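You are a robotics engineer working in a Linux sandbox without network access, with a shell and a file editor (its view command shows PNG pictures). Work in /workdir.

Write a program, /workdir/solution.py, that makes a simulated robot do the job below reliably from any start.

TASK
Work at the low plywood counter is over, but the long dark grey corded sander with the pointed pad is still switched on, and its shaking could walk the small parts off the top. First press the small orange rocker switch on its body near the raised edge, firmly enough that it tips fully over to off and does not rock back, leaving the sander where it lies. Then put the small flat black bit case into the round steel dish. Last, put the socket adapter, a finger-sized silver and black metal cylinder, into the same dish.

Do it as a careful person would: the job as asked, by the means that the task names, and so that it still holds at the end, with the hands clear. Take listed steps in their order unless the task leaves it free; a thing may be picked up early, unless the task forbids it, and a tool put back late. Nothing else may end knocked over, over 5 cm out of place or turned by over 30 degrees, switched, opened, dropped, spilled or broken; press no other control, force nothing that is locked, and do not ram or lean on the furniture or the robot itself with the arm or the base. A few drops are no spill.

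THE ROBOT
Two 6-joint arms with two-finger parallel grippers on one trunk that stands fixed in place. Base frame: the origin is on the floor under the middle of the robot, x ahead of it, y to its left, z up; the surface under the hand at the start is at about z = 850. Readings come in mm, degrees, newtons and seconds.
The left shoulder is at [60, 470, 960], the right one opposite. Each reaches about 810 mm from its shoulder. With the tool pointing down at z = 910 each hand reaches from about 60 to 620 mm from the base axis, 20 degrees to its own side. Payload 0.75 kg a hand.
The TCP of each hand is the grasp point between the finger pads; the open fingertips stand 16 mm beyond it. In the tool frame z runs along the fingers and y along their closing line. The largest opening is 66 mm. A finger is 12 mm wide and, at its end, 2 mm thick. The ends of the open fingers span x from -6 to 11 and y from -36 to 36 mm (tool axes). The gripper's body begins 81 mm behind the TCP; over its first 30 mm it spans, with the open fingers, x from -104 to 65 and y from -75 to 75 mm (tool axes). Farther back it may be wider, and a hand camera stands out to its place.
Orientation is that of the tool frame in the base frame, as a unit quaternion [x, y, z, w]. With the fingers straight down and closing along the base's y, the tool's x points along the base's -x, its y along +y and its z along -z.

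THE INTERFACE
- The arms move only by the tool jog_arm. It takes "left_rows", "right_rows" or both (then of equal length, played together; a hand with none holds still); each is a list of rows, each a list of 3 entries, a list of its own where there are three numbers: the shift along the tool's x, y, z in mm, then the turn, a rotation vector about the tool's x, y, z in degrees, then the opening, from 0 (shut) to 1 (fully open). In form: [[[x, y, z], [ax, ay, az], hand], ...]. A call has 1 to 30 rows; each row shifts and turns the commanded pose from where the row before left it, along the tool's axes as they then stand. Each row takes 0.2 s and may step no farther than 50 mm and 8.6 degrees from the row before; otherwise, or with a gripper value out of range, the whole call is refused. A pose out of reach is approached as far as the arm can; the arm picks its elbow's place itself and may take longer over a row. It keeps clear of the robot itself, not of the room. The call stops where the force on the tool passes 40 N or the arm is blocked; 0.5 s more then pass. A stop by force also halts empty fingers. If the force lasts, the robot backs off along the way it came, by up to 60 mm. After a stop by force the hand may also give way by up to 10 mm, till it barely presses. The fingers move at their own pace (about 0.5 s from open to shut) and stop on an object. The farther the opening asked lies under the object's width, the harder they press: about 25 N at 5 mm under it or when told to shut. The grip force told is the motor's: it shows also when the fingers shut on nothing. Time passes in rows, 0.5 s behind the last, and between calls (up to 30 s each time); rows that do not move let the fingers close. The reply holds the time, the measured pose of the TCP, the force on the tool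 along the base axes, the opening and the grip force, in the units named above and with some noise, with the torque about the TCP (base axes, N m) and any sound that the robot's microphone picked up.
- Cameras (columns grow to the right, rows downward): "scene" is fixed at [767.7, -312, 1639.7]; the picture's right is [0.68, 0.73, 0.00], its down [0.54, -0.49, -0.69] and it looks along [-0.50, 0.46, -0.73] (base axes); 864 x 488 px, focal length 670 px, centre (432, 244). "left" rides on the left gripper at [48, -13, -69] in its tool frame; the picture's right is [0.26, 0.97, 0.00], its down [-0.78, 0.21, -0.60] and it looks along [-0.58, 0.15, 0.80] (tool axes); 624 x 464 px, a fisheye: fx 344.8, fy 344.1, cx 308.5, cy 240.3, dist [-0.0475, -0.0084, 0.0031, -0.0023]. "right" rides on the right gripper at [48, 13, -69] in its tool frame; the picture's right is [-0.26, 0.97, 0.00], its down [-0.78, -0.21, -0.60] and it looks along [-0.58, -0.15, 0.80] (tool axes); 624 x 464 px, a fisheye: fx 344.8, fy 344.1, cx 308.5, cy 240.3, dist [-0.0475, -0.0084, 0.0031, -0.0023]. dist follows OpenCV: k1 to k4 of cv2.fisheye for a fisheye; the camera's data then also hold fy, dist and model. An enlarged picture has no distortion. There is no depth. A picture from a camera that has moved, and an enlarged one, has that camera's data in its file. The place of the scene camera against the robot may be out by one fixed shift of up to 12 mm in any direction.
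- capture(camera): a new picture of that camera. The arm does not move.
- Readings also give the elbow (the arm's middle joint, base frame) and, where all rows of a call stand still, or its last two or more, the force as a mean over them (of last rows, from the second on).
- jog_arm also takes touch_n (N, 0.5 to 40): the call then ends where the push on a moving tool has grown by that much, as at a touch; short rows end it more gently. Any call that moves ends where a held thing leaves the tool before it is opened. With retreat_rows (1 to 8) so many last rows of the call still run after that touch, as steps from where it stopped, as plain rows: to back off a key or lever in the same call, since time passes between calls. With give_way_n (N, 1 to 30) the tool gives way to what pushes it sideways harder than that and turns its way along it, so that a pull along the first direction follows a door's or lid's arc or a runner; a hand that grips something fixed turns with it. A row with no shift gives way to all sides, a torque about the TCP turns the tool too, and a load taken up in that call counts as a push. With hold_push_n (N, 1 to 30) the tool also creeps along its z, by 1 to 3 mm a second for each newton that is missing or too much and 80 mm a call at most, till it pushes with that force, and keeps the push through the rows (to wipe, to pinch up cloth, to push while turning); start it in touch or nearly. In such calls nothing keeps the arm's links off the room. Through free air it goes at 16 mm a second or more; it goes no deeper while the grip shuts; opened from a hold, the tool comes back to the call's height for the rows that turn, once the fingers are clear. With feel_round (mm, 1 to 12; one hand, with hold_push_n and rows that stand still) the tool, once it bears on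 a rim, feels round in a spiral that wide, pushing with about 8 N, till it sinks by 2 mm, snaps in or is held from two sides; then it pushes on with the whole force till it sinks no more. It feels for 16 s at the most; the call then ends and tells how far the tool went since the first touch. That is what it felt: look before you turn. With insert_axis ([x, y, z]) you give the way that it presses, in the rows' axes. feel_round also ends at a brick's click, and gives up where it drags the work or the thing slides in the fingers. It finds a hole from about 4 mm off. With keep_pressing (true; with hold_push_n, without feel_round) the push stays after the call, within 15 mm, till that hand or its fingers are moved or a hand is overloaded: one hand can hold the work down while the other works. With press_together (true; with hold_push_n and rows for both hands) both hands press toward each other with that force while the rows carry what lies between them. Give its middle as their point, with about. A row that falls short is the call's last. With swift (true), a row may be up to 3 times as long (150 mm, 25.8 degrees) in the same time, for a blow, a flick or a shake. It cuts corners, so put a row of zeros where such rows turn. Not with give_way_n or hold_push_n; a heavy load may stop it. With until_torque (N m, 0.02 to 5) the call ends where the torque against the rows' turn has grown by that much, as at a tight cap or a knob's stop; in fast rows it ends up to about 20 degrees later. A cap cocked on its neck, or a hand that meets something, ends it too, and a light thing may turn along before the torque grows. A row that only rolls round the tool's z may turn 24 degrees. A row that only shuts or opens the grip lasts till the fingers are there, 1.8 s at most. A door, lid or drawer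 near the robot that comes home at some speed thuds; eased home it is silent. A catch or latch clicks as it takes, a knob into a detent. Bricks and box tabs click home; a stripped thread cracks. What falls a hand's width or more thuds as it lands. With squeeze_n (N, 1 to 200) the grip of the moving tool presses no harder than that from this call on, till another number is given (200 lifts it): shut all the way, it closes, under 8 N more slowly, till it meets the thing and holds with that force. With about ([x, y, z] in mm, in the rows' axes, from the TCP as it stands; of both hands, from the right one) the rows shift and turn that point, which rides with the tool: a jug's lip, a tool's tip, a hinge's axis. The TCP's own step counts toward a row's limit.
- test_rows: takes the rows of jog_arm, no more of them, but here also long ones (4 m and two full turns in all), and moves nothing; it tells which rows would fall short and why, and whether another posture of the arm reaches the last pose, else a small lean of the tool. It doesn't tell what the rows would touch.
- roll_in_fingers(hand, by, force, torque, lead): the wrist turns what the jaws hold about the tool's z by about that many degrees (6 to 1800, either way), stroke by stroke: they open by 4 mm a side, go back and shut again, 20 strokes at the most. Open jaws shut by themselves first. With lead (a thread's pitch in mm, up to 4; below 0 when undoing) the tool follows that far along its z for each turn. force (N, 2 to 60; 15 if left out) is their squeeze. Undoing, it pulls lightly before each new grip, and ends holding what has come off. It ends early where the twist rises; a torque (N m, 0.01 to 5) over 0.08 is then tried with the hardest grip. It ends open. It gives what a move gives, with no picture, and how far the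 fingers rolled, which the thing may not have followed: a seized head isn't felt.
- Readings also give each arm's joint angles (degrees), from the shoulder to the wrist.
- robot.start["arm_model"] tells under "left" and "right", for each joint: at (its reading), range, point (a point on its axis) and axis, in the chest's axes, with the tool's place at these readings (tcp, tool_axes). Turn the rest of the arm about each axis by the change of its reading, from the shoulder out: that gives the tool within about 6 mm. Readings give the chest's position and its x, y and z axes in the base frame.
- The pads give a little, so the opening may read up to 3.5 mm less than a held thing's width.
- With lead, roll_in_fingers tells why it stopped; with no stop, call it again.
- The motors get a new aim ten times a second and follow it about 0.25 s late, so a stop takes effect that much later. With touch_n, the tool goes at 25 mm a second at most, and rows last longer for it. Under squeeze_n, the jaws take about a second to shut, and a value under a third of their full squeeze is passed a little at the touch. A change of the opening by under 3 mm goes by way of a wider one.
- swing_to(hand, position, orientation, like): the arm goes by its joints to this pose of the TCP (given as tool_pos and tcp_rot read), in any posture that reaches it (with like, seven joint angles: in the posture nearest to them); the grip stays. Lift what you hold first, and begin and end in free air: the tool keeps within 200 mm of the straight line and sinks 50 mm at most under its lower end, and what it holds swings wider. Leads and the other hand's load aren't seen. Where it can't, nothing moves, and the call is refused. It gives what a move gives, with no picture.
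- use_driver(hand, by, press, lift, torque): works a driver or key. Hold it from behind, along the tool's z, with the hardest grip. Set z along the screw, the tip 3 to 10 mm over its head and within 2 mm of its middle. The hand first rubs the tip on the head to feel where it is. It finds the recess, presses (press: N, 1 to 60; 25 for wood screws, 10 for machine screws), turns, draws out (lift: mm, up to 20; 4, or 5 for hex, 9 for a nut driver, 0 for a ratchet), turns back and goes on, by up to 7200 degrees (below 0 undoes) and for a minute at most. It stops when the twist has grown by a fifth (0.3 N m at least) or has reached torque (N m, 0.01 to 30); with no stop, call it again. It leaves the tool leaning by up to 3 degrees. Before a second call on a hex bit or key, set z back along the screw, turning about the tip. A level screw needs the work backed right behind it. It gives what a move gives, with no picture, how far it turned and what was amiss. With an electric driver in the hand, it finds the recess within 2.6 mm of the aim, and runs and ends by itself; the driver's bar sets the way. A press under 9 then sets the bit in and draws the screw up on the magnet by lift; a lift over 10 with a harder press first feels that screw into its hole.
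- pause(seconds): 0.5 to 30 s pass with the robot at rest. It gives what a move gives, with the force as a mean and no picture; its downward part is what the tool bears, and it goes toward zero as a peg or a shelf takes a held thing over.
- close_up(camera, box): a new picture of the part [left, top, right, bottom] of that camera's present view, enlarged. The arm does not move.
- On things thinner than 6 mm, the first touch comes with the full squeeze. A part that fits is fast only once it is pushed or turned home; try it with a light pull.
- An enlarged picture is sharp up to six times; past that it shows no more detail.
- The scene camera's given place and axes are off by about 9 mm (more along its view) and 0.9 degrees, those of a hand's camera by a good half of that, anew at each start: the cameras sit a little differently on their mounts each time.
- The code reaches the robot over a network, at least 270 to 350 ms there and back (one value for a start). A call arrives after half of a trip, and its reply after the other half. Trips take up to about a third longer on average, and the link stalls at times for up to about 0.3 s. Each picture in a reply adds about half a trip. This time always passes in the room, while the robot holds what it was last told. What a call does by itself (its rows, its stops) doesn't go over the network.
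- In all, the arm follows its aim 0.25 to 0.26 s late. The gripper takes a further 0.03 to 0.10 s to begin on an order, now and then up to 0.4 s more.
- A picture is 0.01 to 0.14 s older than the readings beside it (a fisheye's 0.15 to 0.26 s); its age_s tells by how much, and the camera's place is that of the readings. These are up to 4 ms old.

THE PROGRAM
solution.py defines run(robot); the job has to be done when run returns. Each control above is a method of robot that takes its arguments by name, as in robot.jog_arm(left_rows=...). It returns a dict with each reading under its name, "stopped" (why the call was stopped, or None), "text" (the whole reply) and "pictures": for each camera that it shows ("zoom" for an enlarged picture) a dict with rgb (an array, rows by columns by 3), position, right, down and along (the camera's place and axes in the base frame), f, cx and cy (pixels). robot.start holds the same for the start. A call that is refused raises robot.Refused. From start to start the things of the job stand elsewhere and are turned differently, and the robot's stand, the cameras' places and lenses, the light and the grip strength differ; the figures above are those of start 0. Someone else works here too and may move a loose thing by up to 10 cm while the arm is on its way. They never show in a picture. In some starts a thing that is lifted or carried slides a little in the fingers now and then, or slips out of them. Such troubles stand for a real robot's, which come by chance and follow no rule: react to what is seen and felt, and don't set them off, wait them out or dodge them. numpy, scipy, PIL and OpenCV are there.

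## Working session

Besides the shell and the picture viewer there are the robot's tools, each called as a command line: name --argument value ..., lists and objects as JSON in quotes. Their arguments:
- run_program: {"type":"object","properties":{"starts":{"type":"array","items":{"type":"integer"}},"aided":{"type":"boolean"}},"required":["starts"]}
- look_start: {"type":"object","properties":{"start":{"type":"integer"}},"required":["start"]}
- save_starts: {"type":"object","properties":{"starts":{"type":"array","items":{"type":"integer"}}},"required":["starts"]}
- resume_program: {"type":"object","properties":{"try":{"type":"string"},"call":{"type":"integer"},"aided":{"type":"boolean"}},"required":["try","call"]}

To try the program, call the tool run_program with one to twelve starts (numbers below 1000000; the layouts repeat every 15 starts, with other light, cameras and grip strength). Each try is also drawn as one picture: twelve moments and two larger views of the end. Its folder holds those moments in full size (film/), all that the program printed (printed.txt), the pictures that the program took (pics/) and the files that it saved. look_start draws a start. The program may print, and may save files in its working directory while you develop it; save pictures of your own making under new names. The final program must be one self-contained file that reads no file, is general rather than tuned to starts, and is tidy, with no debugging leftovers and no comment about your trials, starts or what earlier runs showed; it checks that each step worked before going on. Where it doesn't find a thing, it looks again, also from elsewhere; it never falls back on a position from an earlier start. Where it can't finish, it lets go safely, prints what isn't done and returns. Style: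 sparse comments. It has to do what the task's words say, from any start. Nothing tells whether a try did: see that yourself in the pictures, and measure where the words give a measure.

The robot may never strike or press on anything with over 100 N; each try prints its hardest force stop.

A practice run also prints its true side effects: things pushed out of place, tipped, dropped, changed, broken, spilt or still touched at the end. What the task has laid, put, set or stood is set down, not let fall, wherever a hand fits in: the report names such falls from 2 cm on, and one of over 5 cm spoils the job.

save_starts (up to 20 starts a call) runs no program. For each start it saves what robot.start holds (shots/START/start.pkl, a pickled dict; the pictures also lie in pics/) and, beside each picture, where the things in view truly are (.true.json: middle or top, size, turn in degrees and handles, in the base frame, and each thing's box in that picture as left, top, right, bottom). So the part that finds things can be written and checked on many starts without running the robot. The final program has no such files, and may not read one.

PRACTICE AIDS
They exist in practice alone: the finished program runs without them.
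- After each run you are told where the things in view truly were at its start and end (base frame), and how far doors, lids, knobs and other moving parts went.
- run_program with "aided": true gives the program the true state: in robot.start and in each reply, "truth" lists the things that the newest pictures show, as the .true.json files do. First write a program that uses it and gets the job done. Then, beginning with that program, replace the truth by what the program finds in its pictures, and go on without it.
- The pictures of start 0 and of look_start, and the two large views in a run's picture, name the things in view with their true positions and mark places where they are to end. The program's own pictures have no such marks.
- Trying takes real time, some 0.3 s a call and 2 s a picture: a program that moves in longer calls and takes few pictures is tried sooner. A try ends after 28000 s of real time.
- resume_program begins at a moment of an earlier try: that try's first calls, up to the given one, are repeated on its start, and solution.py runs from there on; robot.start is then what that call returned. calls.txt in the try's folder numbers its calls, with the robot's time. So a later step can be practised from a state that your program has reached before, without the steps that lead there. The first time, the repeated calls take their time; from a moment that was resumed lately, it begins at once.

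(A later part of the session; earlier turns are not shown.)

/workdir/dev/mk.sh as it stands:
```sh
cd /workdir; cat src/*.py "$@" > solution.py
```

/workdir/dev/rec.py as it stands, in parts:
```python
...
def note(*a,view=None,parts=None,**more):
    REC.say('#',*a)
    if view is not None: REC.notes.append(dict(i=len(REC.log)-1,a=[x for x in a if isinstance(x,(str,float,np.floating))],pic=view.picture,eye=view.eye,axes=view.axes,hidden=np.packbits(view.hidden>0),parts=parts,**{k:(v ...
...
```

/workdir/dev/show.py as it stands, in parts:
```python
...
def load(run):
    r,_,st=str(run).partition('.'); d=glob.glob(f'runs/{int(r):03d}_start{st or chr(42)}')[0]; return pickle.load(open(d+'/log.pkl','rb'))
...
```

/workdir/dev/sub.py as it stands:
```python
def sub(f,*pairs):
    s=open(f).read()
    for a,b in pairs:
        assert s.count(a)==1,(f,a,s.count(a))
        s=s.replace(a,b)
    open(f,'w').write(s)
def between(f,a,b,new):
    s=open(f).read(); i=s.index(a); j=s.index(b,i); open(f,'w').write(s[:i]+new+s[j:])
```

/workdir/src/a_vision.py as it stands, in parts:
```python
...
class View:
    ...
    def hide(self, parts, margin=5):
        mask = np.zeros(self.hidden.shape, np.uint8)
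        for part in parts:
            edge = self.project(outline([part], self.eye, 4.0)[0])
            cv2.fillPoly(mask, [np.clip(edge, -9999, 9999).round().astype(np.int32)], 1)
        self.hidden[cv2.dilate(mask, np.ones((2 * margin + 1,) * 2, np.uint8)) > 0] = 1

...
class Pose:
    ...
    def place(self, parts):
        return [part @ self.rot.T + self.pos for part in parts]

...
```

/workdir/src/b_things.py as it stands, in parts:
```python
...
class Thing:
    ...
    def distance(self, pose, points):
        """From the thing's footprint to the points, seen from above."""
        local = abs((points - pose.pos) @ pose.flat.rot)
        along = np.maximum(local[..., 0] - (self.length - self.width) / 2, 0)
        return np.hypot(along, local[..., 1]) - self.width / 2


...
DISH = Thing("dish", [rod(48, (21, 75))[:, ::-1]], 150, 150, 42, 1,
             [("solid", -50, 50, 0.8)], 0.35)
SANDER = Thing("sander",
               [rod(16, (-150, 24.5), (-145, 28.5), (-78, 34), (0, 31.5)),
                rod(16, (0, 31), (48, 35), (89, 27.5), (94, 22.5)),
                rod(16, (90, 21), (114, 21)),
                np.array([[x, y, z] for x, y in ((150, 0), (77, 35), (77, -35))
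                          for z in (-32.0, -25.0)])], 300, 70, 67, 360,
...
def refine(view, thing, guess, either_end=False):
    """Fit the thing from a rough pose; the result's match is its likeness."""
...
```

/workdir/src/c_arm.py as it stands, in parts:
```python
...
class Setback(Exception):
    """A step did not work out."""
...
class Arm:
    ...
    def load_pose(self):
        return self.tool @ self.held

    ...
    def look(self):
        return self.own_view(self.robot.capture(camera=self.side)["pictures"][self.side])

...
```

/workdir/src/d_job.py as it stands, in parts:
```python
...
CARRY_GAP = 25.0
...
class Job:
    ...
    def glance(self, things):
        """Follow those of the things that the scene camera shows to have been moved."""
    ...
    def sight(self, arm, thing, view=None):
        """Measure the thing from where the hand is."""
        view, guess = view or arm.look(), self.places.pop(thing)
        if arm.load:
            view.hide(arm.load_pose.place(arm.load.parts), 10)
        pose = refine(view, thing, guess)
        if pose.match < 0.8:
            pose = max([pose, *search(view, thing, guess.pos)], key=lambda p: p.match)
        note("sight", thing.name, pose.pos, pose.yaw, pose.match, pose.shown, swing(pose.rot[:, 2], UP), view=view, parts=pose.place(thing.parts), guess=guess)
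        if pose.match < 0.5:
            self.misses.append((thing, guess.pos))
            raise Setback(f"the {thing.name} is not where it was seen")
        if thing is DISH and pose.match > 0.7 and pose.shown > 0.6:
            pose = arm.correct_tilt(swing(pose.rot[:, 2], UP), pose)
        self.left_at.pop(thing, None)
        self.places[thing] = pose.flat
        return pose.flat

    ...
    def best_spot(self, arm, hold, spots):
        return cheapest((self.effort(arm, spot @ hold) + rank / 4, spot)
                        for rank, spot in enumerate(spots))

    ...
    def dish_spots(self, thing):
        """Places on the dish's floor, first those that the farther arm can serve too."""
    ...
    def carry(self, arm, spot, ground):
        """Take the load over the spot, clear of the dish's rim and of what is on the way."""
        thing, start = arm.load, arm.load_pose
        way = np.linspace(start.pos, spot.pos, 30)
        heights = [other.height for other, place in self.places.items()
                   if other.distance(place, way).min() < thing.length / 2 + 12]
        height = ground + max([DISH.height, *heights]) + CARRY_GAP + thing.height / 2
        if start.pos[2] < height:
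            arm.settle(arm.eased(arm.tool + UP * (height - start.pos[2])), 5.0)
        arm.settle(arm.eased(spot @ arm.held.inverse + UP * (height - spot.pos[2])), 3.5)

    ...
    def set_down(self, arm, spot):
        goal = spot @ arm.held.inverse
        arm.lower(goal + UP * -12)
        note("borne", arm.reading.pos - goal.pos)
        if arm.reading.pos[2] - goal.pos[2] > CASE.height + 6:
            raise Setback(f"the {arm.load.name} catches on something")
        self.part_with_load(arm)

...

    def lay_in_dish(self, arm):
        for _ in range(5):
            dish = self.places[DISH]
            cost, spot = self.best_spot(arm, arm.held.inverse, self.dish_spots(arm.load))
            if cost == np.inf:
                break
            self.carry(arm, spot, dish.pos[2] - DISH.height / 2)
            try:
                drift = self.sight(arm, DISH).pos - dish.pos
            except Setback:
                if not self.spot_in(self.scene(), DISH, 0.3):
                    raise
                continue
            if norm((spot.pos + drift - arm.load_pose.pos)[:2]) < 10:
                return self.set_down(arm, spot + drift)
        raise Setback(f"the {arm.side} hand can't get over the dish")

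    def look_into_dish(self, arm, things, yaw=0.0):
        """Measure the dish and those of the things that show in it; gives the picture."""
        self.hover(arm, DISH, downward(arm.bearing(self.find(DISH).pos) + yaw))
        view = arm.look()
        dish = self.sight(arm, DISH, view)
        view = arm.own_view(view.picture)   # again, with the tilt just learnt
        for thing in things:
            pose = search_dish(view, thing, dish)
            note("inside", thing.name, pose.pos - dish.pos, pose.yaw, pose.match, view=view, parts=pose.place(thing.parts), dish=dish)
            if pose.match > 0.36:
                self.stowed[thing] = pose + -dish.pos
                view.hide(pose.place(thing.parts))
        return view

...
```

View /workdir/dev/v.png

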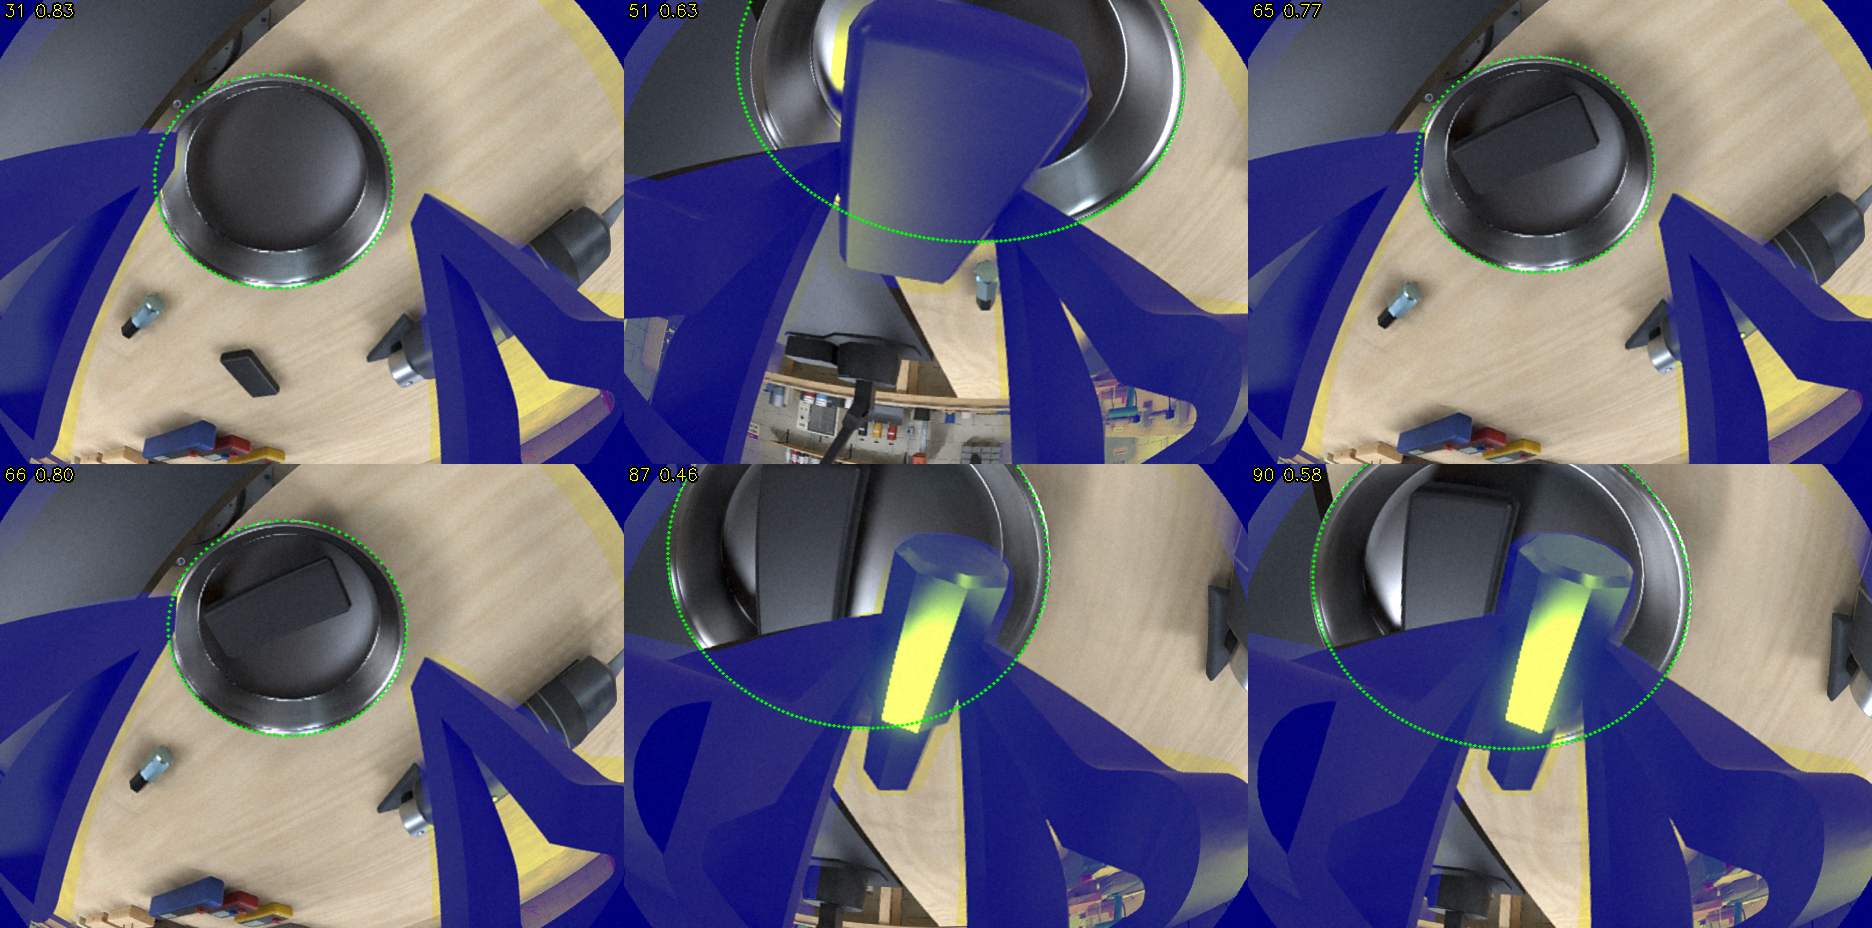

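```bash
cd /workdir && python3 - <<'E'
import sys,re; sys.path.insert(0,'dev')
from sub import sub,between
A='src/c_arm.py'; J='src/d_job.py'
sub(J,('''        if arm.load:
            view.hide(arm.load_pose.place(arm.load.parts), 10)
        pose = refine''','''        pose = refine'''))
between(J,'    def lay_in_dish(','    def look_into_dish(','''    def follow_dish(self, arm):
        """Check the dish's place by what shows of its rim past the load."""
        view, dish = arm.look(), self.places[DISH]
        view.hide(arm.load_pose.place(arm.load.parts), 10)
        seen = refine(view, DISH, dish)
        note("follow", seen.pos, seen.pos - dish.pos, seen.match, seen.shown, view=view, parts=seen.place(DISH.parts), guess=dish)
        if seen.match > 0.3 and norm(seen.pos - dish.pos) < 35:
            self.places[DISH] = seen.flat
        if seen.match < 0.6 or self.places[DISH] is dish:
            self.glance([DISH])

    def lay_in_dish(self, arm):
        for _ in range(5):
            dish = self.places[DISH]
            cost, spot = self.best_spot(arm, arm.held.inverse, self.dish_spots(arm.load))
            if cost == np.inf:
                break
            self.carry(arm, spot, dish.pos[2] - DISH.height / 2)
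            self.follow_dish(arm)
            spot += self.places[DISH].pos - dish.pos
            if norm((spot.pos - arm.load_pose.pos)[:2]) < 10:
                return self.set_down(arm, spot)
        raise Setback(f"the {arm.side} hand can't get over the dish")

''')
E
sh dev/mk.sh dev/rec.py;  grep -v "mount\|rocker" runs/012_start10/trace.txt | awk '/# hold/{n++} n==1' | head -48 | dev/f; ls runs/012_start10/film
```

```text
32 # hold right 40.0 62.0
33 r tip [511.3 0.4 882.9] e [-0.1 -0. -0.7] F [-19. -17. -1.] w 65.9 
34 # sight bit case [524.1 41.6 854.4] 103.62 0.99 1.0 [-0.5 0.4 0. ]
34 # tilt right [ 2.9 -0.5 -1. ] [525.6 41. 854.3]
35 r tip [522.2 28. 870.3] e [ 0. 0.8 -1.5] F [-23. -20. -0.] w 65.9 
36 # sight bit case [525.8 40.7 853.9] 102.37 1.0 1.0 [ 0. 1.1 -0. ]
37 # spot socket adapter [310.7 -56.1 861. ] -11.65 0.86
37 # spot dish [306.6 183.5 871. ] -1.88 0.66
39 r tip [525.8 40.7 870.4] e [-0.6 -0.8 -0. ] F [-19. -16. 1.] w 65.9 
40 r tip [525.8 40.7 864.1] e [ 0.1 0.3 -4.4] F [-18. -17. 2.] w 65.9 
41 r tip [525.8 40.7 855.6] e [1.1 1.8 5.9] F [7. 6. 2.] w 65.9 
42 r tip [525.8 40.7 856.5] e [-0.2 -0.9 -5.4] F [25. 21. -2.] w 65.9 
43 TRUE bit case [529.0, 44.0, 858.0] 78.0 0
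44 TRUE bit case [529.0, 43.0, 922.0] 78.0 4
44 r tip [525.8 40.2 918.2] e [-0.5 -0.4 -3.5] F [14. 13. -6.] w 40.0 
45 TRUE bit case [529.0, 43.0, 923.0] 78.0 4
45 # held [-4.4 1. 18.3] [-5.9 0.7 20.9] [ 1. 0. 14.4] 0.67 0.62 [-0.2 -1. 4.3]
46 TRUE bit case [528.0, 43.0, 951.0] 78.0 5
46 r tip [525.6 40.1 945. ] e [-1.1 0. -1.7] F [ -2. 0. -11.] w 40.0 
47 TRUE bit case [290.0, 187.0, 956.0] 74.0 1
47 r tip [281.9 183.8 945.3] e [ 2.1 -0.3 5.3] F [ -8. -31. -6.] w 40.0 
48 TRUE bit case [286.0, 188.0, 952.0] 74.0 0
48 r tip [281.9 183.8 945.3] e [-0.8 0.5 0.8] F [-10. -29. -5.] w 40.0 
49 TRUE bit case [286.0, 187.0, 950.0] 74.0 0
49 # sight dish [301.8 190. 868. ] -2.05 0.79 0.46 [ 0.2 1. -0. ]
50 TRUE bit case [291.0, 187.0, 944.0] 74.0 1
50 r tip [285.7 184.6 939.5] e [-0.2 -0.7 -1.5] F [-10. -29. -5.] w 40.0 
51 TRUE bit case [292.0, 189.0, 937.0] 74.0 0
51 r tip [285.7 184.6 931.1] e [ 0.8 0.7 -0.1] F [ 6. 17. 5.] w 40.0 
52 TRUE bit case [291.0, 188.0, 925.0] 74.0 0
52 r tip [285.7 184.6 924.1] e [-0.2 -0.2 -5.3] F [ 6. 20. 3.] w 40.0 
53 TRUE bit case [292.0, 188.0, 920.0] 74.0 0
53 r tip [285.7 184.6 912.4] e [ 0.3 -0.8 2.3] F [ -4. -16. -1.] w 40.0 
54 TRUE bit case [292.0, 188.0, 914.0] 74.0 0
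54 r tip [285.7 184.6 908.1] e [ 0.4 -0.2 0.5] F [1. 2. 5.] w 40.0 
55 TRUE bit case [291.0, 190.0, 911.0] 73.0 0
55 r tip [285.7 184.6 901.8] e [-0.2 1.4 3.3] F [3. 6. 6.] w 40.0 
56 TRUE bit case [291.0, 190.0, 905.0] 73.0 0
56 r tip [285.7 184.6 898.8] e [-0.4 1.2 0.5] F [2. 6. 7.] w 40.0 
57 TRUE bit case [290.0, 187.0, 896.0] 73.0 1
57 r tip [285.7 184.6 893. ] e [-1.4 -1.4 -2.8] F [2. 8. 4.] w 40.0 
58 TRUE bit case [292.0, 187.0, 888.0] 73.0 1
58 r tip [285.7 184.6 884.2] e [ 0.6 -1.1 -1.9] F [ -6. -17. 0.] w 40.0 
59 TRUE bit case [293.0, 190.0, 885.0] 73.0 1
59 r tip [285.7 184.6 875.4] e [0.7 1.9 4.1] F [0. 1. 5.] w 40.0 
60 TRUE bit case [292.0, 190.0, 878.0] 73.0 0
60 r tip [285.7 184.6 873.3] e [-0.4 1.5 -0.9] F [-3. -7. 2.] w 40.0 
61 TRUE bit case [292.0, 188.0, 873.0] 73.0 0
00_0s.png
01_15s.png
02_26s.png
03_42s.png
04_60s.png
05_67s.png
06_85s.png
07_97s.png
08_119s.png
09_142s.png
10_165s.png
11_189s.png
```

View /workdir/runs/012_start10/film.png

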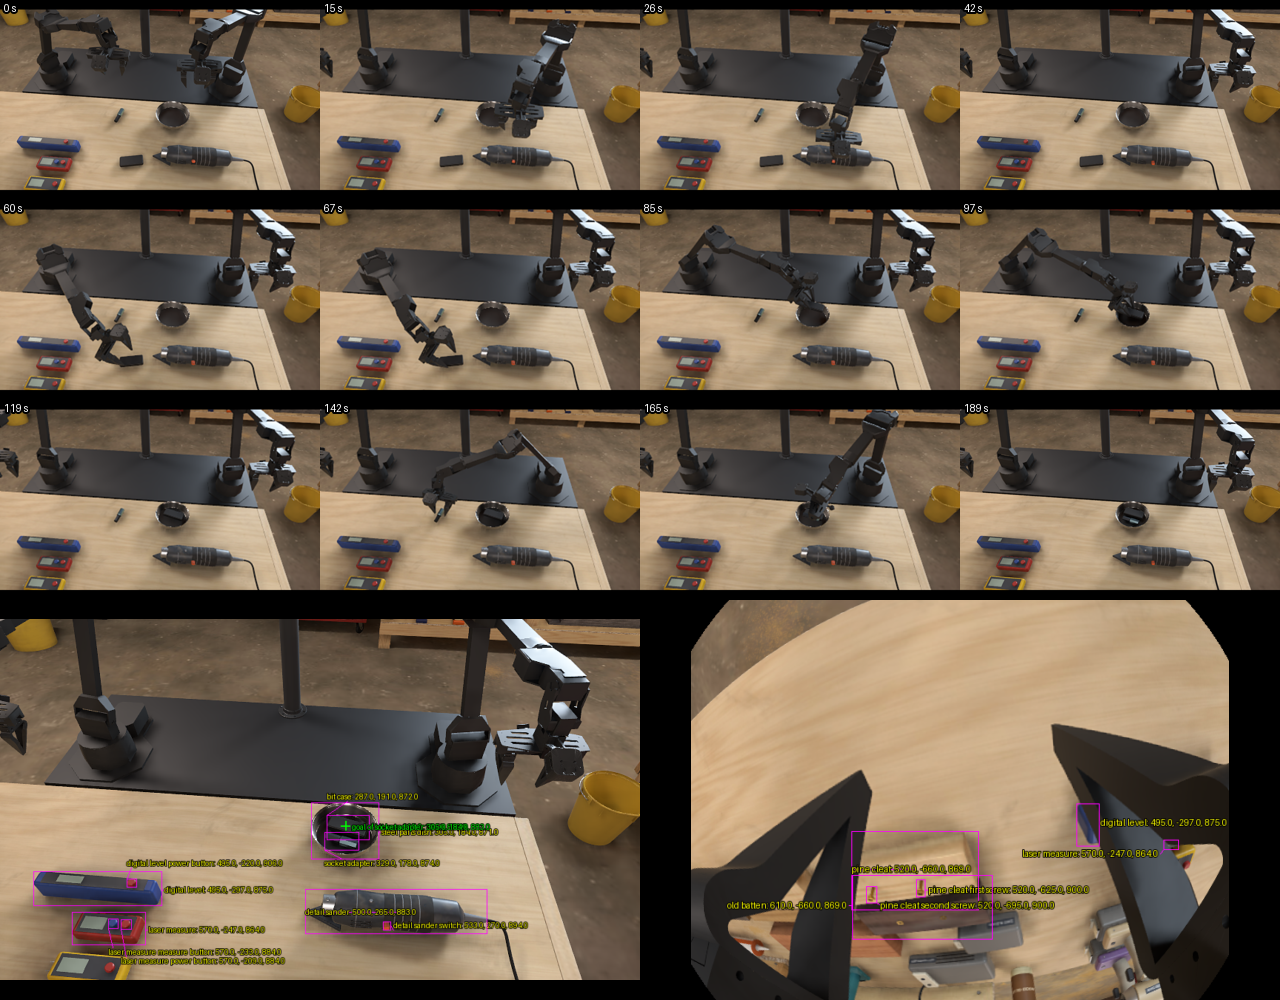

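```bash
cd /workdir && python3 - <<'E'
import sys,re; sys.path.insert(0,'dev')
from sub import sub,between
J='src/d_job.py'
between(J,'''        way = np.linspace(start.pos''','''        if start.pos[2] < height:''','''        room = SANDER.distance(self.places[SANDER], np.linspace(start.pos, spot.pos, 30))
        hurdle = SANDER if room.min() < min(thing.length / 2 + 12, room[0] - 3) else DISH
        height = ground + hurdle.height + CARRY_GAP + thing.height / 2
''')
sub(J,('''clear of the dish's rim and of what is on the way''','''clear of the dish's rim and of the sander'''))
E
sh dev/mk.sh dev/rec.py
```

```text
(no output)
```

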